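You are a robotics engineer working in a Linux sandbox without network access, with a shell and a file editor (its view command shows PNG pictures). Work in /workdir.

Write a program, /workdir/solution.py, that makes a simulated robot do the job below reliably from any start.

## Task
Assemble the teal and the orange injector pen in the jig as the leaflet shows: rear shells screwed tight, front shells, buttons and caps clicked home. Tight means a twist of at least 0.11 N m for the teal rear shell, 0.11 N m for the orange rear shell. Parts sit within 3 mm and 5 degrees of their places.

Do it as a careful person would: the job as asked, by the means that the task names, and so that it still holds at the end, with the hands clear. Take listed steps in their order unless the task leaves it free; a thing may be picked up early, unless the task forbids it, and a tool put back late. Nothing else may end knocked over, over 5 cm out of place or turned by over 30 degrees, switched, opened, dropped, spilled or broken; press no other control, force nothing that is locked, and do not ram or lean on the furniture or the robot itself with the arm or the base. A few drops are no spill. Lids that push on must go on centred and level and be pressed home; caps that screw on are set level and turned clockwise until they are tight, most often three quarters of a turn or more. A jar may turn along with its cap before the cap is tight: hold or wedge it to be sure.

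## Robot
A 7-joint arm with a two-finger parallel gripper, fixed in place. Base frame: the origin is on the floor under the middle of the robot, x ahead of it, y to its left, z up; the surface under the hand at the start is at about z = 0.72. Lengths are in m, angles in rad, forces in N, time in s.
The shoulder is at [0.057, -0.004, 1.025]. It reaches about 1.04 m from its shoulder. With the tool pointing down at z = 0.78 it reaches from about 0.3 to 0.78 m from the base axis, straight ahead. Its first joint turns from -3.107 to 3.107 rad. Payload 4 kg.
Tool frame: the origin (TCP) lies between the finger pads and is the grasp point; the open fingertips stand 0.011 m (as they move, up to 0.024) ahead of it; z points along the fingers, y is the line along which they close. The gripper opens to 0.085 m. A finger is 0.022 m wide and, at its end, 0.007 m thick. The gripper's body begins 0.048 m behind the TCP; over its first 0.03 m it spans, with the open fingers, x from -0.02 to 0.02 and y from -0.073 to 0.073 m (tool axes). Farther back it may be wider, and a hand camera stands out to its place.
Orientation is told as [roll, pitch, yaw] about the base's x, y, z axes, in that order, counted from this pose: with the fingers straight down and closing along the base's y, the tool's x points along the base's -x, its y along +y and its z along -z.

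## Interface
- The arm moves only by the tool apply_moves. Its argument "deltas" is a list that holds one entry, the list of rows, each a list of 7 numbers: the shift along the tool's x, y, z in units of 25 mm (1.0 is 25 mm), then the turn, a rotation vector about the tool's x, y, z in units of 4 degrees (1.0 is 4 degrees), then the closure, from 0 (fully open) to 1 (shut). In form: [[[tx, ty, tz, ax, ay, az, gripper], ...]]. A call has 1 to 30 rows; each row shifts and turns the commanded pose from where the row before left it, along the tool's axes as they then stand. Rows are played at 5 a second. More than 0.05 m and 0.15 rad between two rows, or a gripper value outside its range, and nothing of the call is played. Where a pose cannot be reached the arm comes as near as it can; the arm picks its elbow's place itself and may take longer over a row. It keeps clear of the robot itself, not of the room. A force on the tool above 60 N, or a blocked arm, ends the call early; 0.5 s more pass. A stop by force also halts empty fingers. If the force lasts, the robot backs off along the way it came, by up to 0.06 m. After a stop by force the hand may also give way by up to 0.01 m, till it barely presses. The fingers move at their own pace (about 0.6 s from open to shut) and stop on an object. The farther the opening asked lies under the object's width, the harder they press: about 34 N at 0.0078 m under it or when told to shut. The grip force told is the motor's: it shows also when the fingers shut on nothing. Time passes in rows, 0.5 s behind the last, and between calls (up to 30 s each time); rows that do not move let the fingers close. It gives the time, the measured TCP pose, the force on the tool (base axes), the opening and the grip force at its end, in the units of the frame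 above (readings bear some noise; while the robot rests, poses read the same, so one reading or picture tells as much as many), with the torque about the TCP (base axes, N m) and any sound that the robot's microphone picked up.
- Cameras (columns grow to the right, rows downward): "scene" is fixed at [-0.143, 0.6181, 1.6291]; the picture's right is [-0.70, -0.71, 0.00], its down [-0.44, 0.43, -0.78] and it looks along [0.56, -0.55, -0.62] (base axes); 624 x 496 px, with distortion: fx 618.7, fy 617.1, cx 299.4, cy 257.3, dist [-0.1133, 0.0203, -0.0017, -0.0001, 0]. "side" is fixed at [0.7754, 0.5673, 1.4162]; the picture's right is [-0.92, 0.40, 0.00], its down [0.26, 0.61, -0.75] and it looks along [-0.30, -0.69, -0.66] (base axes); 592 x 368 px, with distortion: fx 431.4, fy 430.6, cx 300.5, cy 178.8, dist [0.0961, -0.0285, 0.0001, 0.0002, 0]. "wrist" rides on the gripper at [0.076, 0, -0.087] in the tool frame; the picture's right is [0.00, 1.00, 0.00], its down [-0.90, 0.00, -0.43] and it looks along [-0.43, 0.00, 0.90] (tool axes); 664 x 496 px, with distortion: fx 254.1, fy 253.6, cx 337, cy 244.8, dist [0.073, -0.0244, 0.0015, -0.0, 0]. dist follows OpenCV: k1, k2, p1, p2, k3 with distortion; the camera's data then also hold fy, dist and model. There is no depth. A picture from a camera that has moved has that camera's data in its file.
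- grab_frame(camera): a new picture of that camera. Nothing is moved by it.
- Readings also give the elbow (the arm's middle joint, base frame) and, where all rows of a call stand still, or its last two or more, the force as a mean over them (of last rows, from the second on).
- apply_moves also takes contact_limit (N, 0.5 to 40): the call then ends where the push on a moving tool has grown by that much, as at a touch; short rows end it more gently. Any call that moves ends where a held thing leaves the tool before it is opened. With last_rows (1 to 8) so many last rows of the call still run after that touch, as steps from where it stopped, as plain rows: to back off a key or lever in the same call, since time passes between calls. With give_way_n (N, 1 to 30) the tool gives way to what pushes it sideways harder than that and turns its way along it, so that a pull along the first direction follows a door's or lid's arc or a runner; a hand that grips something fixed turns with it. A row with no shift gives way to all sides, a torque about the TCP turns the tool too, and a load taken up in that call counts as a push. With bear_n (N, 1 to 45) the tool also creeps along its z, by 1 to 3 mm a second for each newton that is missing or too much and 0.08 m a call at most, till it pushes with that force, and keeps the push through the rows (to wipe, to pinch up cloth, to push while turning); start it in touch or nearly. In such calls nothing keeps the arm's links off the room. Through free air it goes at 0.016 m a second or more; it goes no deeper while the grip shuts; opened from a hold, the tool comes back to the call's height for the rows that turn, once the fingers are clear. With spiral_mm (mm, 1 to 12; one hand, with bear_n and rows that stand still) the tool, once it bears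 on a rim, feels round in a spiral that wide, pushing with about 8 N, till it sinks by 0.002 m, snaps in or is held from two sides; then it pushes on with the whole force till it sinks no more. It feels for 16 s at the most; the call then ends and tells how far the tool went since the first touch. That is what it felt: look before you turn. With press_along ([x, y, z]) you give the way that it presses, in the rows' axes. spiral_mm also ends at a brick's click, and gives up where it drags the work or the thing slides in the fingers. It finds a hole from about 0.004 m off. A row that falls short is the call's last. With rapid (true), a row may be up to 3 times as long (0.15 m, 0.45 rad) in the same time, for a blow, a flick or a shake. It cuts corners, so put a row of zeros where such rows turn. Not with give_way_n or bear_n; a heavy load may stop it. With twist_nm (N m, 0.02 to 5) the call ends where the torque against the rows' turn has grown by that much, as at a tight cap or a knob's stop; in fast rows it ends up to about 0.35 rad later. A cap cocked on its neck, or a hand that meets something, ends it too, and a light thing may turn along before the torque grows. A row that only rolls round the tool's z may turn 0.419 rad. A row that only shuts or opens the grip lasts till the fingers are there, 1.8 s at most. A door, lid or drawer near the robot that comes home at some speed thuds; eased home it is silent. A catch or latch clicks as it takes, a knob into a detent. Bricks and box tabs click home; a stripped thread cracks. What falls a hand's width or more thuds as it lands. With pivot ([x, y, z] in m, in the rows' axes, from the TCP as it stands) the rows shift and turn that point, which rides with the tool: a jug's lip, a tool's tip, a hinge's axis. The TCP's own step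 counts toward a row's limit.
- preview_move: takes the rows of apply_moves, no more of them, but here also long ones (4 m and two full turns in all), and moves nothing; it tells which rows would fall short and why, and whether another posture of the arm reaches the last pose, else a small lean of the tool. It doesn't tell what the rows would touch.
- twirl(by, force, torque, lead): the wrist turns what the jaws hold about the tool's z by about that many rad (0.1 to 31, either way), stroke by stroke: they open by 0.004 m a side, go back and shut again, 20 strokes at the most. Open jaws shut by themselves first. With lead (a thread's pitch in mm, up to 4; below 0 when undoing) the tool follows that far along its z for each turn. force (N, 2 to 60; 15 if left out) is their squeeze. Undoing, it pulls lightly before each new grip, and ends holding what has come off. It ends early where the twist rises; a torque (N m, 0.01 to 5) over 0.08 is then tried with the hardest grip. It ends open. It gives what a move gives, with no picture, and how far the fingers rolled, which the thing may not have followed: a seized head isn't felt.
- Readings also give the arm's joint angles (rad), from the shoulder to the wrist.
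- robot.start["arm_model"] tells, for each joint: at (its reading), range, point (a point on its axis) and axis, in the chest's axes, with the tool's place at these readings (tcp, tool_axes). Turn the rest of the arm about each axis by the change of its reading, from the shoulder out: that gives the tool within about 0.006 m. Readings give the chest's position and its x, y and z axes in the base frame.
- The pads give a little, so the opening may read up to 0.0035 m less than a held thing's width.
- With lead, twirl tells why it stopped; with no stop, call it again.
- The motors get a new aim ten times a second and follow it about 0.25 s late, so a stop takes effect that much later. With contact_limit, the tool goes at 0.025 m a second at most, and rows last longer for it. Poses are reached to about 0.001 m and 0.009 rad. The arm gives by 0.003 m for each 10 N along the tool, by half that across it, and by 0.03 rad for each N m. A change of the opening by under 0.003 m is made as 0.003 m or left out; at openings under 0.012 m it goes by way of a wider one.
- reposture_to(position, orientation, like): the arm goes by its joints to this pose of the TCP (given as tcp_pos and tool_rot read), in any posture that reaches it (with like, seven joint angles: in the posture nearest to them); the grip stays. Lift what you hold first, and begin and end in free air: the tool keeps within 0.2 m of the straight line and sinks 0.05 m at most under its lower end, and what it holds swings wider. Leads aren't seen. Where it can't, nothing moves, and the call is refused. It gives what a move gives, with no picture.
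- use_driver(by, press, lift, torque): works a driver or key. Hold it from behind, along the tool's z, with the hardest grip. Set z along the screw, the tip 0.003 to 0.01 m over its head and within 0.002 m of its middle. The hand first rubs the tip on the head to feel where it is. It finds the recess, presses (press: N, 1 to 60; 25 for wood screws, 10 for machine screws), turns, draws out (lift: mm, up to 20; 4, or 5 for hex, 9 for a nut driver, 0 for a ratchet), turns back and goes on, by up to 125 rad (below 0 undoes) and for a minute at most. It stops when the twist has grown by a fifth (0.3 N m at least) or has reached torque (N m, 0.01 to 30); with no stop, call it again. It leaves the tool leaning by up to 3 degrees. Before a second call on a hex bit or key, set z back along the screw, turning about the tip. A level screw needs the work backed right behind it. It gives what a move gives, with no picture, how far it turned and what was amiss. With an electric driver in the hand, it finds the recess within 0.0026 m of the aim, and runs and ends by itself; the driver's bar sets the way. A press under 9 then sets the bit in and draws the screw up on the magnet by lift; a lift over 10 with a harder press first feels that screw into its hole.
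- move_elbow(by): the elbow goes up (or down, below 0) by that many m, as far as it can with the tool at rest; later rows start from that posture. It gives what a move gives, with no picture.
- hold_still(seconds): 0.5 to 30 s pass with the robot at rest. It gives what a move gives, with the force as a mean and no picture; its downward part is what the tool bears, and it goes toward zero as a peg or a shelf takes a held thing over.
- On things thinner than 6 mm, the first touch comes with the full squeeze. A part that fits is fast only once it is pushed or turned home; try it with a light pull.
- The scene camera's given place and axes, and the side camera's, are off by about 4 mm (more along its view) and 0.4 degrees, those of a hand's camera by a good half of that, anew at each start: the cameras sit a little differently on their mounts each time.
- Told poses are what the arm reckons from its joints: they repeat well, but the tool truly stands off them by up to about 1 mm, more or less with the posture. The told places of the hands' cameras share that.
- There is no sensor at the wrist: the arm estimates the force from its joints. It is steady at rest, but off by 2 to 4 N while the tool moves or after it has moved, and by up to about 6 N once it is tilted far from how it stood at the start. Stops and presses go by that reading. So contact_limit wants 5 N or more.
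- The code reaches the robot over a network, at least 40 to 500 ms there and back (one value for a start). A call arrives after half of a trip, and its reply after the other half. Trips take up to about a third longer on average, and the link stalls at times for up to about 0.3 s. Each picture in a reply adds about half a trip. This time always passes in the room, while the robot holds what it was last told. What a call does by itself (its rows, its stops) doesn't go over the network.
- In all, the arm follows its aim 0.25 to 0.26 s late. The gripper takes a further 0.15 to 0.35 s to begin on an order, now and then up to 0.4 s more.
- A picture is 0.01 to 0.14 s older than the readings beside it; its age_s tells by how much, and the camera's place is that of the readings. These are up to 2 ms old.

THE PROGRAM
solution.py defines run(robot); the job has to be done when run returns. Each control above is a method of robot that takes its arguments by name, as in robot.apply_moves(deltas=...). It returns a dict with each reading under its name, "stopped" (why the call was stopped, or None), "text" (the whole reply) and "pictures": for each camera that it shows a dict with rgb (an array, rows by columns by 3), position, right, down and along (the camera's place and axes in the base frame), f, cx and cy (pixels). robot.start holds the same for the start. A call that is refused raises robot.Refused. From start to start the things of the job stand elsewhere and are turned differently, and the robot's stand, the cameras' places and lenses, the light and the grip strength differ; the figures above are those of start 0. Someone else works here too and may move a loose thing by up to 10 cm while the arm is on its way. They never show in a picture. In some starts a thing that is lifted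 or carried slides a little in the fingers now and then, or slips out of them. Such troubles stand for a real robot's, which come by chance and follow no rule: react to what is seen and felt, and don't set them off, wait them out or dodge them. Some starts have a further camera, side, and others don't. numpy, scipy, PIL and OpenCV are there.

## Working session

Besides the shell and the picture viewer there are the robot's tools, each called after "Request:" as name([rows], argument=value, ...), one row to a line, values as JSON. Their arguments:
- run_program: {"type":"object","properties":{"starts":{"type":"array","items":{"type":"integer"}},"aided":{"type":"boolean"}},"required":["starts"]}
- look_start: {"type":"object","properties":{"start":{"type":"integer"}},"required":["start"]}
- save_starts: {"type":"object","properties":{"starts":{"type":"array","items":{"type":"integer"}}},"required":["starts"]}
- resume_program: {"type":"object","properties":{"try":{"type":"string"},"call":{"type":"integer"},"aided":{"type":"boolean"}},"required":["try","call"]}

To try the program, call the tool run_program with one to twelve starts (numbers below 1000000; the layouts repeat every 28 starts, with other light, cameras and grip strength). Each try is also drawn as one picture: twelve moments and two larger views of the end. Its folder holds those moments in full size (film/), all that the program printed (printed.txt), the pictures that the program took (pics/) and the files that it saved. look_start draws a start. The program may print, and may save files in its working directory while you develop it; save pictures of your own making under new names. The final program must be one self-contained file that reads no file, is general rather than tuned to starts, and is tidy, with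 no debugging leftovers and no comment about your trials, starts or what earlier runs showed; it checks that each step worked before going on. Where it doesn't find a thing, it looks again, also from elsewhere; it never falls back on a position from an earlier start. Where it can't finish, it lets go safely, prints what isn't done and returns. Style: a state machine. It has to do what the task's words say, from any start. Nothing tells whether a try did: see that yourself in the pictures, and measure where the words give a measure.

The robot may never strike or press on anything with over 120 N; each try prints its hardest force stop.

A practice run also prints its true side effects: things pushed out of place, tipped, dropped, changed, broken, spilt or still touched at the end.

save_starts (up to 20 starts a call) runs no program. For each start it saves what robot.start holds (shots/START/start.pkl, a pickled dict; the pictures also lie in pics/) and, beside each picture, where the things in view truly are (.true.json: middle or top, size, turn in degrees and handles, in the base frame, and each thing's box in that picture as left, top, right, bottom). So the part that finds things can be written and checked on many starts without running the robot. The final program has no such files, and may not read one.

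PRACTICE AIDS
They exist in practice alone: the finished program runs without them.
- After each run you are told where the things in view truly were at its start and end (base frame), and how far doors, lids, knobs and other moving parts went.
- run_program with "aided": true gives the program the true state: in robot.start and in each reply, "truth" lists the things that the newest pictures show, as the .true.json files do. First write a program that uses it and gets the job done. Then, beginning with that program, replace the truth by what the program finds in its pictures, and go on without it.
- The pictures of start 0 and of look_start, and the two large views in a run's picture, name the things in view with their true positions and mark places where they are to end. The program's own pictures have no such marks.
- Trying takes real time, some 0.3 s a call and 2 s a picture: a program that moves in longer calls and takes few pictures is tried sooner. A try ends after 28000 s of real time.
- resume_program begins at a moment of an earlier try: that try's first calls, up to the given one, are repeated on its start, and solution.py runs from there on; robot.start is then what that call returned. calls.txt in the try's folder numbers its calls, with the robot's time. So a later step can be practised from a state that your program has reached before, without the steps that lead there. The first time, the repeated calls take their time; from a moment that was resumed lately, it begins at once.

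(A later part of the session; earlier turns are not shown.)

```bash
cd /workdir && cat src/4_arm.py src/5_plan.py
```

```text
# ---------------------------------------------------------------- the arm

SHOULDER = np.array([0.06, 0.0, 1.025])
UPPER_ARM, FOREARM, HAND = 0.4208, 0.3143, 0.3095
REACH = 0.722                               # from the shoulder to the wrist, with the elbow still a little bent
STROKE = 85 * MM
GIVE = 0.7 * MM                             # how far the arm yields to each newton from below
SPLAY = 0.13                                # how far outward it then yields, as a share of that
TOLD_ZERO = np.diag([-1.0, 1.0, -1.0])      # the tool's axes when roll, pitch and yaw read 0
CAMERA_AHEAD = np.diag([1.0, -1.0, -1.0])


class Setback(Exception):
    """A step did not go as it should."""


def pose_of(stances):
    """The tool's poses for stances: (distance, bearing, height, lean outward, lean to the left, heading).

    A stance is told from the robot's axis. At heading 0 the camera is on the far side of the hand."""
    distance, bearing, height, out, left, heading = np.moveaxis(np.array(stances, float), -1, 0)
    axes = (turn(np.multiply.outer(bearing, UP)) @ turn(np.stack([left, -out, 0 * out], -1))
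            @ turn(np.multiply.outer(heading, UP)) @ CAMERA_AHEAD)
    return frame(axes, at_height(distance[..., None] * level(bearing)[..., :2], height))


def stance_of(poses):
    x, y, z = poses[:, :3, 3].T
    bearing = np.arctan2(y, x)
    axes = turn(-bearing[:, None] * UP) @ poses[:, :3, :3] @ CAMERA_AHEAD
    lean = unit(np.cross(UP, axes[:, :, 2])) * np.arccos(axes[:, 2, 2:].clip(-1, 1))
    twist = turn(-lean) @ axes
    return np.c_[np.hypot(x, y), bearing, z, -lean[:, 1], lean[:, 0], np.arctan2(twist[:, 1, 0], twist[:, 0, 0])]


def wrist_of(poses):
    return poses[:, :3, 3] - HAND * poses[:, :3, 2] - SHOULDER


def strain(poses):
    """How awkward each pose is for the arm; infinite where the arm cannot take it."""
    stance, wrist = stance_of(poses), wrist_of(poses)
    lean, heading, span = np.hypot(stance[:, 3], stance[:, 4]), stance[:, 5], np.linalg.norm(wrist, axis=1)
    way = unit(wrist)
    along = ((UPPER_ARM ** 2 - FOREARM ** 2 + span ** 2) / (2 * span)).clip(-UPPER_ARM, UPPER_ARM)[:, None]
    forearm = unit(wrist - along * way - np.sqrt(UPPER_ARM ** 2 - along ** 2) * unit(UP - way * way[:, 2:]))
    bend = np.arccos((forearm * poses[:, :3, 2]).sum(1).clip(-1, 1))
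    downward = (np.cross(forearm, poses[:, :3, 2]) * unit(np.cross(UP, way))).sum(1)
    possible = (span > 0.29) & (span < REACH) & (lean < 1.1) & (bend < 1.9) & (abs(heading) < 2.7)
    cost = 1.5 * lean + 2 * lean ** 2 + 0.15 * heading ** 2 + ramp(span, 0.68, REACH) + 6 * ramp(downward, 0.3, -0.3)
    return np.where(possible, cost, np.inf)


def paced(poses, shift=45 * MM, spin=0.13):
    """Poses along the way through the given ones, a row apart, that start and end gently."""
    turns = Rotation.from_matrix(poses[:, :3, :3])
    steps = np.maximum(np.linalg.norm(np.diff(poses[:, :3, 3], axis=0), axis=1) / shift,
                       (turns[:-1].inv() * turns[1:]).magnitude() / spin)
    marks = np.r_[0, np.cumsum(steps + 1e-9)]
    sizes = np.ones(int(marks[-1] + 2))
    sizes[[0, -1]] = 0.5
    at = (np.cumsum(sizes) / sizes.sum() * marks[-1]).clip(0, marks[-1])
    return list(frame(Slerp(marks, turns)(at).as_matrix(), np.array([np.interp(at, marks, x) for x in poses[:, :3, 3].T]).T))


class Arm:
    """Turns poses into rows, and keeps the newest readings."""

    def __init__(self, robot):
        self.robot = robot
        self.heard = ""
        self.read(robot.start)
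        self.aim, self.aim_opening = self.pose, STROKE

    def read(self, reply):
        self.pose = frame(Rotation.from_euler("xyz", reply["tool_rot"]).as_matrix() @ TOLD_ZERO, reply["tcp_pos"])
        self.opening = reply["width"]
        self.stopped = reply["stopped"] or ("out of reach" if "out of reach" in reply["text"] else None)
        self.force, self.joints = np.array(reply["contact_force"]), reply["joint angles"]
        self.heard += str(reply.get("heard", ""))

    def play(self, poses, **options):
        """Goes through the poses, one in each row; False if a call was stopped."""
        rows, closure = [], float(np.clip(1 - self.aim_opening / STROKE, 0, 1))
        for pose in poses:
            step, self.aim = np.linalg.inv(self.aim) @ pose, pose
            spin = Rotation.from_matrix(step[:3, :3]).as_rotvec(degrees=True)
            rows.append(np.r_[step[:3, 3] / (25 * MM), spin / 4, closure].tolist())
        for first in range(0, len(rows), 30):
            self.read(self.robot.apply_moves(deltas=[rows[first:first + 30]], **options))
            if self.stopped:
                self.aim = self.pose
                return False
        return True

    def go(self, *legs):
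        """Moves through free air along legs of poses, and comes to rest at the end of the last."""
        poses = [self.aim]
        for leg in legs:
            leg = np.concatenate([poses[-1][None], np.reshape(leg, (-1, 4, 4))])
            poses += paced(leg) if np.ptp(leg, axis=0).max() > 1e-4 else []
        if not self.play(poses[1:] + poses[-1:]):
            raise Setback(f"the arm was stopped ({self.stopped})")
        self.settle()

    def settle(self):
        """Draws the reckoned aim toward the measured pose, so that the two cannot drift apart."""
        miss = self.pose[:3, 3] - self.aim[:3, 3]
        spin = Rotation.from_matrix(self.pose[:3, :3] @ self.aim[:3, :3].T).as_rotvec()
        share = 0.3 if np.linalg.norm(miss) < 2 * MM and np.linalg.norm(spin) < 0.015 else 1.0
        self.aim = frame(turn(share * spin) @ self.aim[:3, :3], self.aim[:3, 3] + share * miss)

    def feel(self, pose, limit):
        """Moves straight toward a pose; True if it met a force of the limit on the way."""
        return not self.play(paced(np.array([self.aim, pose])), contact_limit=limit)

    def bear(self, poses, force, **options):
        """Builds up a downward push, keeps it through the poses, and takes it off; False if the call was stopped."""
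        way = -UP - SPLAY * unit(self.aim[:3, 3] * (1, 1, 0))
        through = self.play([self.aim] * 8 + list(poses), bear_n=force,
                            press_along=(unit(way) @ self.aim[:3, :3]).tolist(), **options)
        back = -way * GIVE * max(self.force[2] - 2, 0)
        self.play([frame(self.aim[:3, :3], self.aim[:3, 3] + back)] * 2)
        self.aim = self.pose
        return through

    def rolled(self, angle):
        """Poses, a row apart, that roll the tool about its own axis."""
        steps = np.linspace(0, angle, 2 + int(abs(angle) / 0.41))[1:]
        return list(self.aim @ frame(turn(steps[:, None] * UP), np.zeros(3)))

    def grip(self, opening):
        self.aim_opening = opening
        self.play([self.aim])

    def unfold(self, stance):
        """Goes by the joints to a stance, with the elbow up."""
        pose = pose_of(stance)
        angles = Rotation.from_matrix(pose[:3, :3] @ TOLD_ZERO).as_euler("xyz")
        self.read(self.robot.reposture_to(position=pose[:3, 3].tolist(), orientation=angles.tolist(),
                                          like=[float(stance[1]), 0.4, 0.0, 1.4, 0.0, 1.3, float(stance[5])]))
        self.aim = self.pose

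    def look(self, mount):
        return View(self.robot.grab_frame(camera="wrist")["pictures"]["wrist"], self.pose, self.opening, mount)


# ---------------------------------------------------------------- planning

MARGINS = (2, 4, 8, 14)                     # mm of room at the sides of the hand, from the least to plenty
CROWDING = np.array([0, 2.5, 1.0, 0.5])     # what it costs to lack each of them
SLACKS = dict(zip(PARTS, np.array([6, 12, 30, 8, 10, 8, 2, 4]) * MM))   # how far above its seat a part may be let go
CRUISE = PLATE + 88 * MM                    # above any standing part, even one that has been moved
TILTS = np.radians([0, 10, 20, 30, 40, 50, 60, 75, 90, 105, 120])    # between the fingers and a held part's axis
DEPTHS = np.array([3.5, 5.5, 8, 11, 15]) * MM                        # of that axis, behind the fingertips' corner
SPINS = frame(turn(np.multiply.outer(np.arange(24) * np.pi / 12, UP)), np.zeros(3))


@lru_cache(None)
def hand_points(closed, opened):
    """Points on the surface of the hand, with the fingers anywhere between two openings."""
    both = np.array([hand_boxes(closed), hand_boxes(opened)])
    points = []
    for low, high in zip(both[:, :, 0].min(0), both[:, :, 1].max(0)):
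        gap = 3.5 * MM if high[2] > -12 * MM else 9 * MM
        ticks = [np.linspace(a, b, int((b - a) / gap) + 2) for a, b in zip(low, high)]
        block = np.stack(np.meshgrid(*ticks), -1).reshape(-1, 3)
        points.append(block[((block == low) | (block == high)).any(1)])
    return np.concatenate(points)


@lru_cache(None)
def grasps(kind):
    """The ways to hold a part: the tool's poses in the part's frame, the widths, and the costs upright and lying."""
    shape, found = SHAPES[kind], []
    along = np.arange(0.25 * MM, shape.length, 0.5 * MM)
    radii = shape.radii[np.searchsorted(shape.tops, along)]
    skin = Thing(kind, None, np.zeros(3), UP).skin(3 * MM)
    skin, tip = skin[skin[:, 1] >= 0], fingertip(2 * shape.radius)
    for tilt, side, depth, height in product(TILTS, (1, -1), DEPTHS, np.linspace(-6 * MM, shape.length + 6 * MM, 32)):
        axis = np.array([side * np.sin(tilt), 0, -np.cos(tilt)])
        normal = np.array([side * np.cos(tilt), 0, np.sin(tilt)])
        base = np.array([np.sign(normal[0]) * 11 * MM, 0, tip]) - depth * normal - height * axis
        x, _, z = (base + along[:, None] * axis).T
        inset = np.minimum.reduce([11 * MM - abs(x), tip - z, z - tip + 37.5 * MM])
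        radius = radii[inset > 0].max(initial=0)
        touch = (inset > 0) & (radii > radius - 0.1 * MM)
        if inset[touch].max(initial=0) < 2.2 * MM or (tilt == 0 and side < 0):
            continue
        part = frame(np.c_[np.cross((0, 1, 0), axis), (0, 1, 0), axis], base)
        boxes = hand_boxes(2 * radius) + np.array([(-2.5, 0.2, -2.5), (2.5, 0, 2.5)]) * MM
        boxes, points = boxes[boxes[:, 1, 1] > 0], placed(part, skin)[:, None]
        if ((points > boxes[:, 0]) & (points < boxes[:, 1])).all(-1).any():
            continue
        contact = 0.5 * MM * touch.sum()
        cost = 6 * ramp(inset[touch].max(), 11 * MM, 2 * MM) + 2 * ramp(contact, 20 * MM, 0) + abs(x[touch].mean()) / (8 * MM)
        lever = abs(along[touch].mean() - shape.length / 2) / contact
        found.append((np.linalg.inv(part), 2 * radius, cost, cost + lever))
    return [np.array(column) for column in zip(*found)]


def aligned(pose, held, goal):
    """The pose, next to the given one, at which a thing that lies in the tool's frame comes to lie on a goal."""
    axes = turn(np.cross(pose[:3, :3] @ held.axis, goal.axis)) @ pose[:3, :3]
    return frame(axes, goal.base - axes @ held.base)


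@dataclass
class Spot:
    """Where the hand takes or leaves a part: its pose, its opening, and how far above its place the part is let go."""
    pose: np.ndarray
    opening: float
    drop: float


@dataclass
class Move:
    """How a part gets to a goal; grip is the part as it is to lie in the tool's frame."""
    part: Thing
    goal: Thing
    grip: Thing
    width: float
    pick: Spot
    place: Spot


class Relief:
    """The height of everything on the table, widened by each of the MARGINS."""

    def __init__(self, scene, *but):
        clutter = np.kron(scene.clutter, np.ones((round(CLUTTER_CELL / MM),) * 2, np.float32))
        corners = np.array([(1, 1), (1, -1), (-1, -1), (-1, 1)])
        patches = [(PLATE, plate.place(corners * plate.half)) for plate in scene.plates]
        patches += [(hull[:, 2].max() + 0.5 * MM, hull[:, :2]) for thing in scene.things(*but) for hull in thing.hulls()]
        layers = [np.zeros_like(clutter)]
        for z, points in sorted(patches, key=lambda patch: patch[0]):
            cv2.fillConvexPoly(layers[0], cv2.convexHull(np.int32((points - AREA[0])[:, ::-1] / MM)), float(z))
        layers[0] = np.maximum(layers[0], clutter)
        for widening in np.diff(np.r_[0, MARGINS]):
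            layers.append(cv2.dilate(layers[-1], disc(widening)))
        self.heights = np.stack(layers[1:], -1)
        self.vacant = cv2.distanceTransform(np.uint8((layers[0] < TABLE + MM) & cv2.resize(
            np.uint8(scene.table), clutter.shape[::-1], interpolation=cv2.INTER_NEAREST)), cv2.DIST_L2, 5) * MM

    def rise(self, poses, points, floor=TABLE):
        """How far each pose has to rise till the points that ride with it are clear, for each margin."""
        at = placed(poses, points)
        i, j = np.moveaxis(np.int32((at[..., :2] - AREA[0]) / MM).clip(0, np.array(self.vacant.shape) - 1), -1, 0)
        return (np.maximum(self.heights[i, j], floor) - at[..., 2:]).max(1) + 1.5 * MM

    def overhead(self, poses, points):
        """How far each pose has to rise to pass well over everything."""
        return (self.rise(poses, points, CRUISE)[:, 2] + 9 * MM).clip(0)

    def route(self, start, end, points):
        """Legs that lead from one pose up, across, and down to the end, or as near to it from above as is clear."""
        a, b = stance_of(np.array([start, end]))
        t = np.linspace(0, 1, 2 + int(max(np.linalg.norm(end[:3, 3] - start[:3, 3]) / 0.01, abs(b - a)[3:].max() / 0.08)))
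        for bow in (0, 0.05, 0.1, 0.2):
            stances = a + t[:, None] * (b - a)
            stances[:, 0] -= bow * np.sin(np.pi * t)
            poses = pose_of(stances)
            least = stances[:, 2] + self.overhead(poses, points)
            wrist = wrist_of(poses)
            most = stances[:, 2] - wrist[:, 2] + np.sqrt(((REACH + 3 * MM) ** 2 - (wrist[:, :2] ** 2).sum(1)).clip(0))
            if (least < most).all():
                break
        stances[:, 2] = np.maximum(np.minimum(least.max(), most), least)
        poses = pose_of(stances)
        return poses[0], poses[1:], raised(end, least[-1] - b[2])

    def crowding(self, poses, points, slack):
        """What it costs that each pose lacks room, and how far it has to stay above where it should be."""
        rise = self.rise(poses, points)
        drop = rise[:, 0].clip(0)
        cost = (rise > drop[:, None]) @ CROWDING + 1.5 * ramp(rise[:, 0], -4 * MM, 0) + (drop > 0) * (4 + drop / (4 * MM))
        return np.where(drop > slack, np.inf, cost), drop

    def best_spot(self, poses, strains, grip, width, slack, least):
        """The best of the poses for a hand that grips a part at that width, if one costs under least, and its cost."""
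        spot, load = None, grip.skin(6 * MM)
        for room, extra in ((12 * MM, 0.0), (7 * MM, 1.5)):
            opening = max(width + room, 2 * grip.shape.radius + 4 * MM)
            points = hand_points(width, opening)
            bounds = extra + strains + self.crowding(poses, points[points[:, 2] > 21 * MM], slack)[0]
            for i in np.argsort(bounds):
                if bounds[i] >= least:
                    break
                pose = poses[i:i + 1]
                (cost,), (drop,) = self.crowding(pose, points, slack)
                if extra + strains[i] + cost < least:
                    cost += extra + max(strains[i], strain(raised(pose, self.overhead(pose, np.r_[points, load])))[0])
                    if cost < least:
                        least, spot = cost, Spot(raised(pose[0], drop), opening, drop)
        return spot, least

    def plan(self, part, goal, slack=0.0):
        """The best way to take a part and to bring it to a goal, or None."""
        tools, widths, upright, lying = grasps(part.kind)
        own = upright if min(abs(part.axis[2]), abs(goal.axis[2])) > 0.9 else lying
        poses = np.array([part.pose, goal.pose])[:, None, None] @ SPINS @ tools[:, None]
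        lifts = (CRUISE - np.array([part.base[2], goal.base[2]])).clip(0.02)[:, None, None]
        strains = np.maximum(*(strain(p.reshape(-1, 4, 4)) for p in (poses, raised(poses, lifts)))).reshape(poses.shape[:3])
        bounds = own + strains.min(2).sum(0)
        least, move = np.inf, None
        for i in np.argsort(bounds):
            if bounds[i] >= least:
                break
            grip = Thing(part.kind, part.colour, np.zeros(3), UP).moved(np.linalg.inv(tools[i]))
            pick, taking = self.best_spot(poses[0, i], strains[0, i], grip, widths[i], 0, least - own[i] - strains[1, i].min())
            if pick:
                place, leaving = self.best_spot(poses[1, i], strains[1, i], grip, widths[i], slack, least - own[i] - taking)
                if place:
                    least, move = own[i] + taking + leaving, Move(part, goal, grip, widths[i], pick, place)
        self.cost = least
        return move

    def asides(self, part):
        """The ways in which a part can be put on a free place of the table: upright, or lying ready to be stood up."""
        xy = grid(5 * MM)
        merit = (np.minimum(self.vacant[2::5, 2::5], 0.08) - 0.03 * np.linalg.norm(xy - part.centre[:2], axis=-1)
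                 - (abs(np.linalg.norm(xy, axis=-1) - 0.53) - 0.08).clip(0))
        place = np.r_[xy[np.unravel_index(merit.argmax(), merit.shape)], TABLE]
        standing = Thing(part.kind, part.colour, place, UP)
        if not part.upright or np.linalg.norm(place - part.base) > 20 * MM:
            yield standing
        for angle in () if part.upright else (1.6, -1.6, 0.8, -0.8, 2.4, -2.4, 0):
            axis = level(np.arctan2(place[1], place[0]) + angle)
            lying = Thing(part.kind, part.colour, place + part.shape.radius * UP - axis * part.shape.length / 2, axis)
            if self.plan(lying, standing):
                yield lying

    def viewpoint(self, point, start, points, earlier):
        """A pose near the start that shows a point at a slant, beside the fingers, and not as earlier views do."""
        bearing = np.arctan2(point[1], point[0])
        axes = pose_of([(0, bearing, 0, lean, 0, heading) for lean in (0, 0.3, 0.6) for heading in np.linspace(-2.4, 2.4, 17)])
        poses = np.concatenate([frame(axes[:, :3, :3], point) @ frame(np.eye(3), np.array([-20, side, -25]) * MM)
                                for side in (-110, 110)])
        rise = self.overhead(poses, points)
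        poses = raised(poses, rise)
        cost = (strain(poses) + 20 * rise + 4 * np.linalg.norm(poses[:, :3, 3] - start[:3, 3], axis=1)
                + 0.7 * abs(stance_of(poses) - stance_of(start[None]))[:, 3:].max(1))
        for view in earlier:
            cost += 8 * ramp(np.linalg.norm(placed(poses, CAMERA[None])[:, 0] - view.eye, axis=1), 0.22, 0)
        return poses[cost.argmin()]


def first_move(scene, part, seat=None, without=()):
    """A move that brings a part to a seat, or else aside, as if some other parts were not there; or None."""
    relief = Relief(scene, part, *without)
    if seat:
        return relief.plan(part, seat, SLACKS[part.kind])
    return next(filter(None, (relief.plan(part, goal) for goal in relief.asides(part))), None)


def next_move(scene, seat):
    """The move that brings a seat nearer to being filled, or None.

    Parts that have fallen over, or that a growing pen would shut in, are stood on a free place first."""
    def distance(part, *others):
        return min(np.linalg.norm((part.centre - other.centre)[:2]) for other in others)

    awkward = [part for part in scene.loose if not part.upright or distance(part, *scene.nests.values()) < 60 * MM]
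    parts = awkward or [part for part in scene.loose if part.name == seat.name]
    parts.sort(key=lambda part: distance(part, seat))
    for goal in (None,) if awkward else (seat, None):
        for part in parts:
            if move := first_move(scene, part, goal):
                return move
        for part in parts:
            around = [other for other in scene.loose if other is not part and distance(other, part, goal or part) < 0.12]
            if around and first_move(scene, part, goal, around):
                for other in sorted(around, key=lambda other: distance(other, part, goal or part)):
                    if move := first_move(scene, other):
                        return move
    return None
```

```bash
cd /workdir && cat src/1_shapes.py src/2_vision.py
```

```text
"""Assembles the teal and the orange injector pen in the jig, in the order of the leaflet.

Everything is found with the hand camera: the parts are solids of revolution that are matched by colour
and then fitted to the edges in the pictures. Grasps and paths are planned over a height map of the
table. The job itself is the state machine in class Job, at the end of the file.
"""
from contextlib import suppress
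from dataclasses import dataclass, replace
from functools import lru_cache
from itertools import product

import cv2
import numpy as np
from scipy.spatial.transform import Rotation, Slerp

MM = 1e-3
UP = np.array([0.0, 0.0, 1.0])
TABLE = 0.72
PLATE = TABLE + 12 * MM                     # top of the trays and of the jig
AREA = np.array([[0.2, -0.7], [1.05, 0.7]])  # corners of the region that is searched and mapped
COLOURS = ("teal", "orange")


# ---------------------------------------------------------------- geometry

def unit(v):
    return v / np.maximum(np.linalg.norm(v, axis=-1, keepdims=True), 1e-12)


def turn(rotvec):
    return Rotation.from_rotvec(rotvec).as_matrix()


def across(axis):
    """Two unit vectors at right angles to an axis and to each other."""
    u = unit(np.cross(axis, [1.0, 0, 0] if abs(axis[0]) < 0.8 else [0, 1.0, 0]))
    return u, np.cross(axis, u)


def level(angle):
    return np.stack([np.cos(angle), np.sin(angle), np.zeros_like(angle)], -1)


def ramp(x, zero, one):
    return np.clip((x - zero) / (one - zero), 0, 1)


def disc(radius):
    k = np.arange(-int(radius), int(radius) + 1)
    return (np.hypot(k[:, None], k) <= radius).astype(np.uint8)


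def grid(cell):
    """Middles of the cells that cover AREA, as an array of x by y by 2."""
    x, y = (np.arange(lo + cell / 2, hi, cell) for lo, hi in AREA.T)
    return np.stack(np.meshgrid(x, y, indexing="ij"), -1)


def at_height(xy, z):
    return np.concatenate([xy, np.broadcast_to(z, xy.shape[:-1])[..., None]], -1)


def frame(axes, origin):
    """Poses as 4 by 4 matrices."""
    pose = np.zeros(np.broadcast_shapes(np.shape(axes)[:-2], np.shape(origin)[:-1]) + (4, 4))
    pose[..., :3, :3], pose[..., :3, 3], pose[..., 3, 3] = axes, origin, 1
    return pose


def raised(pose, rise):
    return frame(pose[..., :3, :3], pose[..., :3, 3] + np.multiply.outer(rise, UP))


def placed(pose, points):
    """Where points that ride with a pose, or with each of many, come to lie."""
    return points @ pose[..., :3, :3].swapaxes(-1, -2) + pose[..., None, :3, 3]


def pierce(origins, ways, bands):
    """Where rays enter and leave cylinders (rows of base, axis, length, radius), in units of their ways."""
    base, axis, length, radius = bands[:, :3], bands[:, 3:6], bands[:, 6], bands[:, 7]
    h = origins @ axis.T - (base * axis).sum(1)
    dh = ways @ axis.T
    dh = np.where(abs(dh) < 1e-9, 1e-9, dh)
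    a = (ways * ways).sum(1)[:, None] - dh * dh + 1e-12
    b = (origins * ways).sum(1)[:, None] - ways @ base.T - h * dh
    c = (origins * origins).sum(1)[:, None] - 2 * origins @ base.T + (base * base).sum(1) - h * h - radius ** 2
    square = b * b - a * c
    root = np.sqrt(np.maximum(square, 0))
    ends = -h / dh, (length - h) / dh
    enter = np.maximum((-b - root) / a, np.minimum(*ends))
    leave = np.minimum((-b + root) / a, np.maximum(*ends))
    return np.where((square > 0) & (leave > enter), enter, np.inf), leave


# ---------------------------------------------------------------- the things on the table

class Shape:
    """A solid of revolution: bands of (top, radius, look) from the bottom up, and its rims (height, radius), in mm."""

    def __init__(self, bands, rims, hole=0.0):
        self.tops = np.array([band[0] for band in bands]) * MM
        self.bottoms = np.r_[0, self.tops[:-1]]
        self.radii = np.array([band[1] for band in bands]) * MM
        self.looks = [band[2] for band in bands]
        self.rims = np.array(rims).reshape(-1, 2) * MM
        self.hole = hole * MM
        self.length, self.radius = self.tops[-1], self.radii.max()


SHAPES = {
    "nose cap": Shape([(32, 14.55, "hue")], [(0.4, 14.55), (31.6, 14.55), (31.6, 11.2)]),
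    "front shell": Shape(
        [(28, 11.1, "pale"), (34, 14.6, "pale"), (56, 14.6, "hue"), (62, 14.6, "pale"), (70, 11.1, "pale")],
        [(0.4, 11.1), (28, 14.6), (34, 14.6), (56, 14.6), (62, 14.6), (69.3, 11.1), (69.3, 7.55)]),
    "syringe": Shape(
        [(18, 4.5, "pale"), (40, 7.1, None), (78, 7.35, "hue"), (80, 7.1, None), (82, 10.3, None)],
        [(0.3, 4.5), (40, 7.35), (81, 10.3)]),
    "plunger rod": Shape(
        [(24.5, 5.2, "pale"), (33.5, 8.9, "pale"), (58, 5.2, "pale")],
        [(0.6, 5.2), (24.7, 8.9), (33.3, 8.9), (57.4, 5.2)]),
    "spring": Shape([(34, 7.3, "wire")], [(0.7, 7.3), (33.3, 7.3)]),
    "rear shell": Shape(
        [(22, 14.55, "pale"), (68, 14.55, "hue"), (76, 14.55, "pale"), (84, 7.9, "pale")],
        [(0.3, 14.55), (22, 14.55), (68, 14.55), (76, 14.55), (83.8, 7.9)]),
    "trigger button": Shape([(15, 10.5, "hue"), (16, 9.6, "hue")], [(0.2, 10.5), (15, 10.5)]),
    "safety cap": Shape([(3, 14.7, "pale"), (21, 14.7, "hue"), (22, 12.8, "hue")], [(0.2, 14.7), (22, 12.8)]),
    "nest": Shape([(16, 19.85, "hue")], [(0, 19.85), (15.7, 19.85), (15.7, 15)], hole=15),
    "tall tube": Shape([(36, 11.5, None)], []),
    "short tube": Shape([(16, 9.5, None)], []),
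    "peg": Shape([(12, 5, None)], []),
    "stud": Shape([(5, 7, None)], []),
    "low ring": Shape([(4, 17, None)], [], hole=15),
    "socket": Shape([(16, 18, None)], [], hole=15),
}
PARTS = list(SHAPES)[:8]                    # in the order of the leaflet
COLOURLESS = ("plunger rod", "spring")


@dataclass(eq=False)
class Thing:
    """A part, a nest or a post of a tray. Its axis runs from its base (the end that belongs below) to its top."""
    kind: str
    colour: str
    base: np.ndarray
    axis: np.ndarray

    def __str__(self):
        return f"{self.colour} {self.kind}" if self.colour else self.kind

    @property
    def name(self):
        return self.kind, self.colour

    @property
    def shape(self):
        return SHAPES[self.kind]

    @property
    def centre(self):
        return self.base + self.axis * self.shape.length / 2

    @property
    def upright(self):
        return self.axis[2] > 0.9

    @property
    def lying(self):
        return abs(self.axis[2]) < 0.9

    @property
    def top(self):
        return max(hull[:, 2].max() for hull in self.hulls())

    @property
    def bands(self):
        s = self.shape
        return np.c_[self.base + s.bottoms[:, None] * self.axis, np.tile(self.axis, (len(s.tops), 1)),
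                     s.tops - s.bottoms, s.radii]

    @property
    def pose(self):
        """A frame at the base with z along the axis, and y level."""
        y = unit(np.cross(self.axis, UP if self.lying else self.base))
        return frame(np.c_[np.cross(y, self.axis), y, self.axis], self.base)

    def moved(self, pose):
        return Thing(self.kind, self.colour, placed(pose, self.base[None])[0], pose[:3, :3] @ self.axis)

    def flip(self):
        self.base, self.axis = self.base + self.axis * self.shape.length, -self.axis

    def hulls(self, margin=0.0):
        """For each band, points on its lower and on its upper rim."""
        u, v = across(self.axis)
        t = np.linspace(0, 2 * np.pi, 16, endpoint=False)[:, None]
        for band in self.bands:
            ring = band[:3] + (band[7] + margin) * (np.cos(t) * u + np.sin(t) * v)
            yield np.concatenate([ring, ring + band[6] * self.axis])

    def shift(self, twist):
        """Moves the thing by a shift and a turn about its centre."""
        centre = self.centre + twist[:3]
        self.axis = turn(twist[3:]) @ self.axis
        self.base = centre - self.axis * self.shape.length / 2

    def skin(self, gap, margin=0.0):
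        """Points on circles about the axis, along the whole length."""
        s, (u, v) = self.shape, across(self.axis)
        points = []
        for bottom, top, radius in zip(s.bottoms, s.tops, s.radii + margin):
            h = np.linspace(bottom, top, int((top - bottom) / gap) + 2)[:, None, None]
            t = np.linspace(0, 2 * np.pi, max(8, int(2 * np.pi * radius / gap)), endpoint=False)[:, None]
            points.append((self.base + h * self.axis + radius * (np.cos(t) * u + np.sin(t) * v)).reshape(-1, 3))
        return np.concatenate(points)

    def outline(self, eye, gap=1.5 * MM):
        """Points on the rims and on the contour as seen from a place, with their tangents."""
        s, (u, v) = self.shape, across(self.axis)
        points, tangents = [], []
        for h, radius in s.rims:
            t = np.linspace(0, 2 * np.pi, int(2 * np.pi * radius / gap), endpoint=False)[:, None]
            points.append(self.base + h * self.axis + radius * (np.cos(t) * u + np.sin(t) * v))
            tangents.append(np.cos(t) * v - np.sin(t) * u)
        out = eye - self.base
        out -= (out @ self.axis) * self.axis
        side = np.cross(self.axis, unit(out))
        for bottom, top, radius in zip(s.bottoms, s.tops, s.radii):
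            cos = radius / max(np.linalg.norm(out), 1e-9)
            h = np.arange(bottom + gap / 2, top, gap)[:, None]
            for sign in (1, -1) if cos < 0.75 else ():
                points.append(self.base + h * self.axis + radius * (cos * unit(out) + sign * np.sqrt(1 - cos ** 2) * side))
                tangents.append(np.tile(self.axis, (len(h), 1)))
        return np.concatenate(points), np.concatenate(tangents)


@dataclass(eq=False)
class Plate:
    """A tray or the jig: a rectangle that stands 12 mm above the table."""
    middle: np.ndarray
    heading: float
    half: np.ndarray

    def local(self, xy):
        return (xy - self.middle) @ turn(UP * self.heading)[:2, :2]

    def place(self, local):
        return local @ turn(UP * self.heading)[:2, :2].T + self.middle

    def outside(self, xy):
        """How far points lie outside the rim; below 0 on the plate."""
        return (abs(self.local(xy)) - self.half).max(-1)


# ---------------------------------------------------------------- the hand

CAMERA = np.array([76, 0, -87]) * MM        # its place in the tool frame


def fingertip(opening):
    """How far the fingertips stand ahead of the TCP."""
    return np.sqrt(57.5 ** 2 - (opening / MM / 2 - 5.7) ** 2) * MM - 33 * MM


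def hand_boxes(opening):
    """The hand as boxes (lowest corner, highest corner) in the tool frame; the last four lie behind the camera."""
    y, tip = opening / MM / 2, fingertip(opening) / MM
    finger = np.array([[(-11, y, tip - 37.5), (11, y + 8, tip)],
                       [(-11, y + 8, tip - 37.5), (11, y + 12.5, tip - 7)],
                       [(-14, y + 8, tip - 45), (14, y + 17, tip - 32)],
                       [(-20, y + 1, tip - 60), (20, y + 32, tip - 39)],
                       [(-20, y, -95), (20, max(y + 32, 65), tip - 57)]])
    other = finger * (1, -1, 1)
    body = np.array([[(-20, -30, -95), (20, 30, -50)],
                     [(-58, -40, -120), (40, 40, -84)],
                     [(40, -16, -120), (98, 16, -81)],
                     [(-42, -48, -165), (80, 48, -135)],
                     [(-46, -50, -330), (46, 50, -120)]])
    return np.sort(np.concatenate([finger, other, body]), 1) * MM


# ---------------------------------------------------------------- pictures

def packed(share):
    """A map of shares from 0 to 1 as bytes."""
    return np.uint8(share * 255.9)


def sample(image, pixels):
    """A byte map's values, from 0 to 1, at pixels (column, row) of any array shape; 0 outside the picture."""
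    flat = pixels.reshape(-1, 2).astype(np.float32)
    padded = np.concatenate([flat, np.zeros((1024 - len(flat) % 1024, 2), np.float32)]).reshape(-1, 1024, 2)
    values = cv2.remap(image, padded, None, cv2.INTER_LINEAR).reshape(-1, *image.shape[2:])
    return values[:len(flat)].reshape(pixels.shape[:-1] + image.shape[2:]) / np.float32(255)


@lru_cache(4)
def pixel_rays(size, lens):
    """The way that each pixel looks, in the camera's axes."""
    pixels = np.stack(np.meshgrid(np.arange(size[1]), np.arange(size[0])), -1).reshape(-1, 1, 2).astype(float)
    matrix = np.array([[lens[0], 0, lens[2]], [0, lens[1], lens[3]], [0, 0, 1]])
    flat = cv2.undistortPoints(pixels, matrix, np.array(lens[4:])).reshape(*size, 2)
    return at_height(flat, 1.0).astype(np.float32)


class View:
    """A picture of the hand camera, with maps of what each pixel looks like."""

    def __init__(self, picture, pose, opening, mount):
        self.told_eye = np.array(picture["position"], float)
        self.told_axes = np.array([picture["right"], picture["down"], picture["along"]], float)
        self.lens = (picture["f"], picture.get("fy", picture["f"]), picture["cx"], picture["cy"],
                     *picture.get("dist", [0.0] * 5))
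        self.remount(mount)
        self.image = cv2.GaussianBlur(np.asarray(picture["rgb"], np.uint8), (0, 0), 0.6)
        self.rays = pixel_rays(self.image.shape[:2], self.lens)
        self.clear = self.beside_hand(pose[:3, 3], pose[:3, :3], opening)
        self.classify()

    def remount(self, mount):
        """Corrects the told place of the camera by a shift and a turn in its own axes."""
        self.eye = self.told_eye + mount[:3] @ self.told_axes
        self.axes = turn(-mount[3:]) @ self.told_axes

    def project(self, points):
        fx, fy, cx, cy, k1, k2, p1, p2, k3 = self.lens
        seen = (points - self.eye) @ self.axes.T
        depth = np.maximum(seen[..., 2], 1e-3)
        x, y = np.clip(seen[..., 0] / depth, -1.6, 1.6), np.clip(seen[..., 1] / depth, -1.25, 1.25)
        r2 = x * x + y * y
        q = np.minimum(r2, 2.7)
        k = 1 + q * (k1 + q * (k2 + q * k3))
        return np.stack([(x * k + 2 * p1 * x * y + p2 * (r2 + 2 * x * x)) * fx + cx,
                         (y * k + 2 * p2 * x * y + p1 * (r2 + 2 * y * y)) * fy + cy], -1)

    def beside_hand(self, tcp, tool, opening):
        """A map of the pixels that the hand does not hide."""
        ways = self.rays[::2, ::2] @ (self.axes @ tool).astype(np.float32) + np.float32(1e-7)
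        eye = (self.eye - tcp) @ tool
        hidden = np.zeros(ways.shape[:2], bool)
        for box in hand_boxes(opening)[:-4]:
            a, b = ((corner - eye).astype(np.float32) / ways for corner in box)
            hidden |= np.maximum(np.minimum(a, b).max(-1), 0) < np.maximum(a, b).min(-1)
        clear = cv2.resize(packed(~hidden), self.image.shape[1::-1], interpolation=cv2.INTER_NEAREST)
        return cv2.erode(clear, disc(2.5), borderValue=0)

    def classify(self):
        """Tells colours by how they differ from the green of the table, which takes out light and colour cast."""
        image = self.image + np.float32(3)
        red, green, blue = np.moveaxis(image, -1, 0)
        greenish = (abs(red / green - 0.75) < 0.13) & (abs(blue / green - 0.86) < 0.13) & (green > 70) & (self.clear > 0)
        self.table = np.median(image[greenish], 0) if greenish.sum() > 500 else np.float32([130, 165, 145])
        red, light, blue = np.moveaxis(image / self.table, -1, 0)
        warmth, blueness = np.log(red / light), np.log(blue / light)
        grey = ramp(warmth, 0.05, 0.13) * ramp(warmth - blueness, 0.6, 0.3)
        self.looks = {
            "teal": packed(ramp(light - red, 0.08, 0.24)),
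            "orange": packed(ramp(red - blue, 0.35, 0.7)),
            "table": packed(ramp(np.hypot(warmth, blueness), 0.11, 0.06) * ramp(light, 0.35, 0.5)),
            "grey": packed(grey),
            "dark": packed(grey * ramp(light, 0.7, 0.55)),
        }

    def ground(self, z):
        """Where each pixel's ray meets a level plane."""
        ways = self.rays @ self.axes.astype(np.float32)
        return self.eye[:2] + ways[..., :2] * ((z - self.eye[2]) / np.minimum(ways[..., 2], -1e-3))[..., None]

    def know_plates(self, plates):
        """Tells grey and white things from the trays and the jig behind them."""
        ground, grey = self.ground(PLATE), self.looks["grey"] / np.float32(255)
        light = (self.image[..., 1] + np.float32(3)) / self.table[1]
        pale, self.bare = grey * ramp(light, 0.3, 0.45), self.looks["table"]
        for plate in plates:
            outside = plate.outside(ground)
            on = (outside < 0) & (self.clear > 0) & (grey > 0.5)
            if on.sum() > 50:
                shade = np.median(light[on])
                unlike = ramp(light / shade, *((0.92, 0.78) if shade > 0.7 else (1.25, 1.6)))
                pale = np.where(outside < 1.5 * MM, grey * unlike, pale)
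                self.bare = np.where(on, packed(1 - unlike), self.bare)
        self.looks["pale"] = packed(pale)
        self.looks["wire"] = packed(ramp(cv2.GaussianBlur(pale, (0, 0), 1.0), 0.1, 0.6))

    def without(self, things, margin=0.7 * MM):
        """A map of the pixels that neither the hand nor one of the things takes up."""
        free = self.clear.copy()
        for thing in things:
            if (thing.centre - self.eye) @ self.axes[2] < 0.03:
                continue
            for pixels in map(self.project, thing.hulls(margin)):
                if thing.shape.hole:
                    for loop in (pixels[:16], (pixels[:16] + pixels[16:]) / 2, pixels[16:]):
                        cv2.polylines(free, [np.int32(loop.round())], True, 0, 4)
                else:
                    cv2.fillConvexPoly(free, cv2.convexHull(np.int32(pixels.round())), 0)
        return free


def mosaic(views, values, xy, z):
    """The mean over the views of one map each, at places on a level plane."""
    total = weight = 0
    for view, value in zip(views, values):
        pixels = view.project(at_height(xy, z))
        near = sample(view.clear, pixels) / ((xy - view.eye[:2]) ** 2).sum(-1).clip(0.03) ** 2
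        total, weight = total + near * sample(value, pixels), weight + near
    return np.float32(total / (weight + 1))


# ---------------------------------------------------------------- matching by colour

SLANTS = 36     # directions of view, from along a thing's axis to against it, that have a stencil each


@lru_cache(None)
def stencils(kind, count=48):
    """For each slant, points that cover the thing's picture and as many around it, with the look they stand for.

    The points are given as (toward the camera, sideways, along the axis) from the thing's centre."""
    shape = SHAPES[kind]
    bands = Thing(kind, None, -UP * shape.length / 2, UP).bands
    is_hue = np.array([look == "hue" for look in shape.looks])
    known = np.array([look is not None for look in shape.looks])
    points, hues, weights = [], [], []
    for slant in np.linspace(0, np.pi, SLANTS + 1):
        eye = 0.25 * np.array([np.sin(slant), 0, np.cos(slant)])
        u, v = np.meshgrid(np.arange(-56, 57) * MM, np.arange(-26, 27) * MM)
        ways = (u[..., None] * np.cross(unit(eye), (0, 1, 0)) + v[..., None] * (0, 1, 0) - eye).reshape(-1, 3)
        enter, _ = pierce(np.tile(eye, (len(ways), 1)), ways, bands)
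        band, depth = enter.argmin(1), enter.min(1)
        hit = np.isfinite(depth)
        gap, label = cv2.distanceTransformWithLabels(np.uint8(~hit).reshape(u.shape), cv2.DIST_L2, 5,
                                                     labelType=cv2.DIST_LABEL_PIXEL)
        nearest = np.flatnonzero(hit)[label.ravel() - 1]
        spots = eye + ways * depth[nearest, None]
        solid = np.hypot(spots[:, 0], spots[:, 1]) >= shape.hole
        inside = np.flatnonzero(hit & known[band] & solid)
        around = np.flatnonzero((gap.ravel() > 2) & (gap.ravel() < 5) & known[band[nearest]])
        share = len(inside) / max((hit & solid).sum(), 1)
        inside, around = (x if len(x) else np.zeros(1, int) for x in (inside, around))
        order = np.random.default_rng(0).permutation
        chosen = np.r_[np.resize(order(inside), count), np.resize(order(around), count)]
        points.append(spots[chosen])
        hues.append(is_hue[band[nearest[chosen]]])
        weights.append(min(1.0, 2 * share))
    return np.float32(points), np.array(hues), np.array(weights)


def likeness(kind, colour, centres, axes, views, frees):
    """How well a thing at each of many poses explains the pictures (1 at best), and how many views' worth saw it."""
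    points, hues, weights = stencils(kind)
    half = points.shape[1] // 2
    plain = "wire" if "wire" in SHAPES[kind].looks else "pale"
    sums, seen = np.zeros((len(centres), 2)), np.zeros((len(centres), 2))
    for view, free in zip(views, frees):
        pixels = view.project(centres)
        index = np.flatnonzero((abs(pixels / view.clear.shape[::-1] - 0.5) < 0.5).all(1))
        if not len(index):
            continue
        axis, to_eye = axes[index], view.eye - centres[index]
        cos = (unit(to_eye) * axis).sum(1)
        out = unit(unit(to_eye) - cos[:, None] * axis)
        slant = np.round(np.arccos(cos.clip(-1, 1)) / np.pi * SLANTS).astype(int)
        frame = np.float32(np.stack([out, np.cross(axis, out), axis], 1))
        pixels = view.project(points[slant] @ frame + centres[index, None])
        maps = sample(cv2.merge([view.looks[plain], view.looks[colour or plain], free]), pixels)
        weight = maps[..., 2] * (weights[slant] * ramp(np.linalg.norm(to_eye, axis=1), 0.6, 0.35))[:, None]
        value = np.where(hues[slant], maps[..., 1], maps[..., 0])
        sums[index] += (weight * value).reshape(-1, 2, half).mean(2)
        seen[index] += weight.reshape(-1, 2, half).mean(2)
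    return (sums[:, 0] + 0.03) / (seen[:, 0] + 0.1) - sums[:, 1] / (seen[:, 1] + 0.02), seen[:, 0]


# ---------------------------------------------------------------- fitting to edges

def edge_points(view, thing, others):
    """The points of a thing's outline that a view can show, with their tangents."""
    points, tangents = thing.outline(view.eye)
    keep = sample(view.clear, view.project(points)) > 0.99
    points, tangents = points[keep], tangents[keep]
    if len(points):
        bands = np.concatenate([t.bands for t in [thing, *others] if t is thing or not t.shape.hole])
        bands[:, :3] += 0.15 * MM * bands[:, 3:6]
        bands[:, 6:] -= (0.3 * MM, 0.2 * MM)
        enter, leave = pierce(points, view.eye - points, bands)
        keep = ~((enter < 1) & (leave > 0)).any(1)
        points, tangents = points[keep], tangents[keep]
    return points, tangents


def edges_near(view, points, tangents, reach):
    """For outline points: how their pixels move with them across the outline, and the offsets and strengths of edges."""
    pixels = view.project(points)
    slopes = np.stack([view.project(points + 1e-5 * way) - pixels for way in np.eye(3)], -1) / 1e-5
    along = np.einsum("nij,nj->ni", slopes, tangents)
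    normal = unit(along[:, ::-1] * (-1, 1))
    steps = np.arange(-reach - 1.5, reach + 1.51, 0.5)
    profile = sample(view.image, pixels[:, None] + steps[:, None] * normal[:, None])
    change = np.linalg.norm(profile[:, 4:] - profile[:, :-4], axis=2)
    a, b, c = change[:, :-2], change[:, 1:-1], change[:, 2:]
    offsets = steps[3:-3] + 0.25 * (a - c) / np.minimum(a - 2 * b + c, -1e-8)
    peak = (b > a) & (b >= c)
    size = np.minimum(np.linalg.norm(along, axis=1) * MM, 1.5)
    return np.einsum("nij,ni->nj", slopes, normal), offsets * peak, peak * b * b / (b * b + 0.08 ** 2), size


def fit(loose, views, others=(), mount=None, blurs=(3, 2, 1.3, 0.9, 0.6, 0.5)):
    """Moves things till their outlines lie on the edges in the pictures, and gives the share that does, for each.

    loose holds (things, moves): the rows of moves are the twists that these things may make together, each as
    long as is likely. A mount that is passed in is corrected along with them."""
    ends = np.cumsum([0 if mount is None else 6] + [len(moves) for _, moves in loose])
    spread = np.array([3 * MM] * 3 + [0.005] * 3)
    state = np.zeros(ends[-1])
    if mount is not None:
        state[:6] = mount / spread
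    members = [(i, thing, moves) for i, (things, moves) in enumerate(loose) for thing in things]
    everything = [thing for _, thing, _ in members] + list(others)
    for blur in blurs:
        rows, found, owners = [], [], []
        for view in views:
            for i, thing, moves in members:
                near = [t for t in everything if t is not thing and np.linalg.norm(t.centre - thing.centre) < 0.15]
                points, tangents = edge_points(view, thing, near)
                if not len(points):
                    continue
                pull, *edges = edges_near(view, points, tangents, np.ceil(2.5 * blur))
                row = np.zeros((len(points), len(state)))
                row[:, ends[i]:ends[i + 1]] = np.c_[pull, np.cross(points - thing.centre, pull)] @ moves.T
                if mount is not None:
                    row[:, :6] = -np.c_[pull @ view.axes.T, np.cross(points - view.eye, pull) @ view.axes.T] * spread
                rows.append(row)
                found.append(edges)
                owners.append(np.full(len(points), i))
        if not rows:
            return np.zeros(len(loose))
        rows, owners = np.concatenate(rows), np.concatenate(owners)
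        offsets, strengths, sizes = (np.concatenate(column) for column in zip(*found))
        step = np.zeros(len(state))
        for _ in range(8):
            votes = strengths * np.exp(-0.5 * ((offsets - (rows @ step)[:, None]) / blur) ** 2)
            support = votes.sum(1)
            aim = (votes * offsets).sum(1) / (support + 1e-9)
            weighted = rows.T * (sizes * support / (support + 0.3) / (4 * blur ** 2 + 1))
            step = np.linalg.solve(weighted @ rows + np.eye(len(state)), weighted @ aim - state)
        state += step
        for i, thing, moves in members:
            thing.shift(step[ends[i]:ends[i + 1]] @ moves)
        if mount is not None:
            mount[:] = state[:6] * spread
            for view in views:
                view.remount(mount)
    return np.bincount(owners, sizes * support.clip(0, 1), len(loose)) / (np.bincount(owners, sizes, len(loose)) + 3)


def taper(rod, views, others):
    """How much thicker a rod's lower stem looks than its upper one."""
    total = weight = 0.0
    for view in views:
        points, tangents = edge_points(view, rod, others)
        along = (points - rod.centre) @ rod.axis
        out = unit(points - rod.centre - along[:, None] * rod.axis)
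        side = np.sign(np.cross(out, view.eye - points) @ rod.axis)
        stem = (abs(tangents @ rod.axis) > 0.9) & (abs(abs(along) - 17 * MM) < 9 * MM)
        flanks = [stem & (np.sign(along) == end) & (side == s) for end in (-1, 1) for s in (-1, 1)]
        if min(flank.sum() for flank in flanks) > 3:
            pull, offsets, strengths, _ = edges_near(view, points, tangents, 2)
            best = np.arange(len(points)), (strengths * np.exp(-offsets ** 2 / 3)).argmax(1)
            scale = (pull * out).sum(1)
            trust = min((strengths[best] * scale ** 2)[flank].sum() for flank in flanks)
            total += trust * np.dot([np.median(offsets[best][flank] / scale[flank]) for flank in flanks], (1, 1, -1, -1))
            weight += trust
    return total / (weight + 1)


def twists(shifts=(), turns=()):
    """Moves for fit, from shifts and turns."""
    return np.array([np.r_[s, 0, 0, 0] for s in shifts] + [np.r_[0, 0, 0, t] for t in turns]).reshape(-1, 6)


SLIDING = twists(4 * MM * np.eye(3)[:2])    # for a thing that stands on something
SINKING = twists(np.diag([1, 1, 4]) * MM)   # for a part in a pen
```

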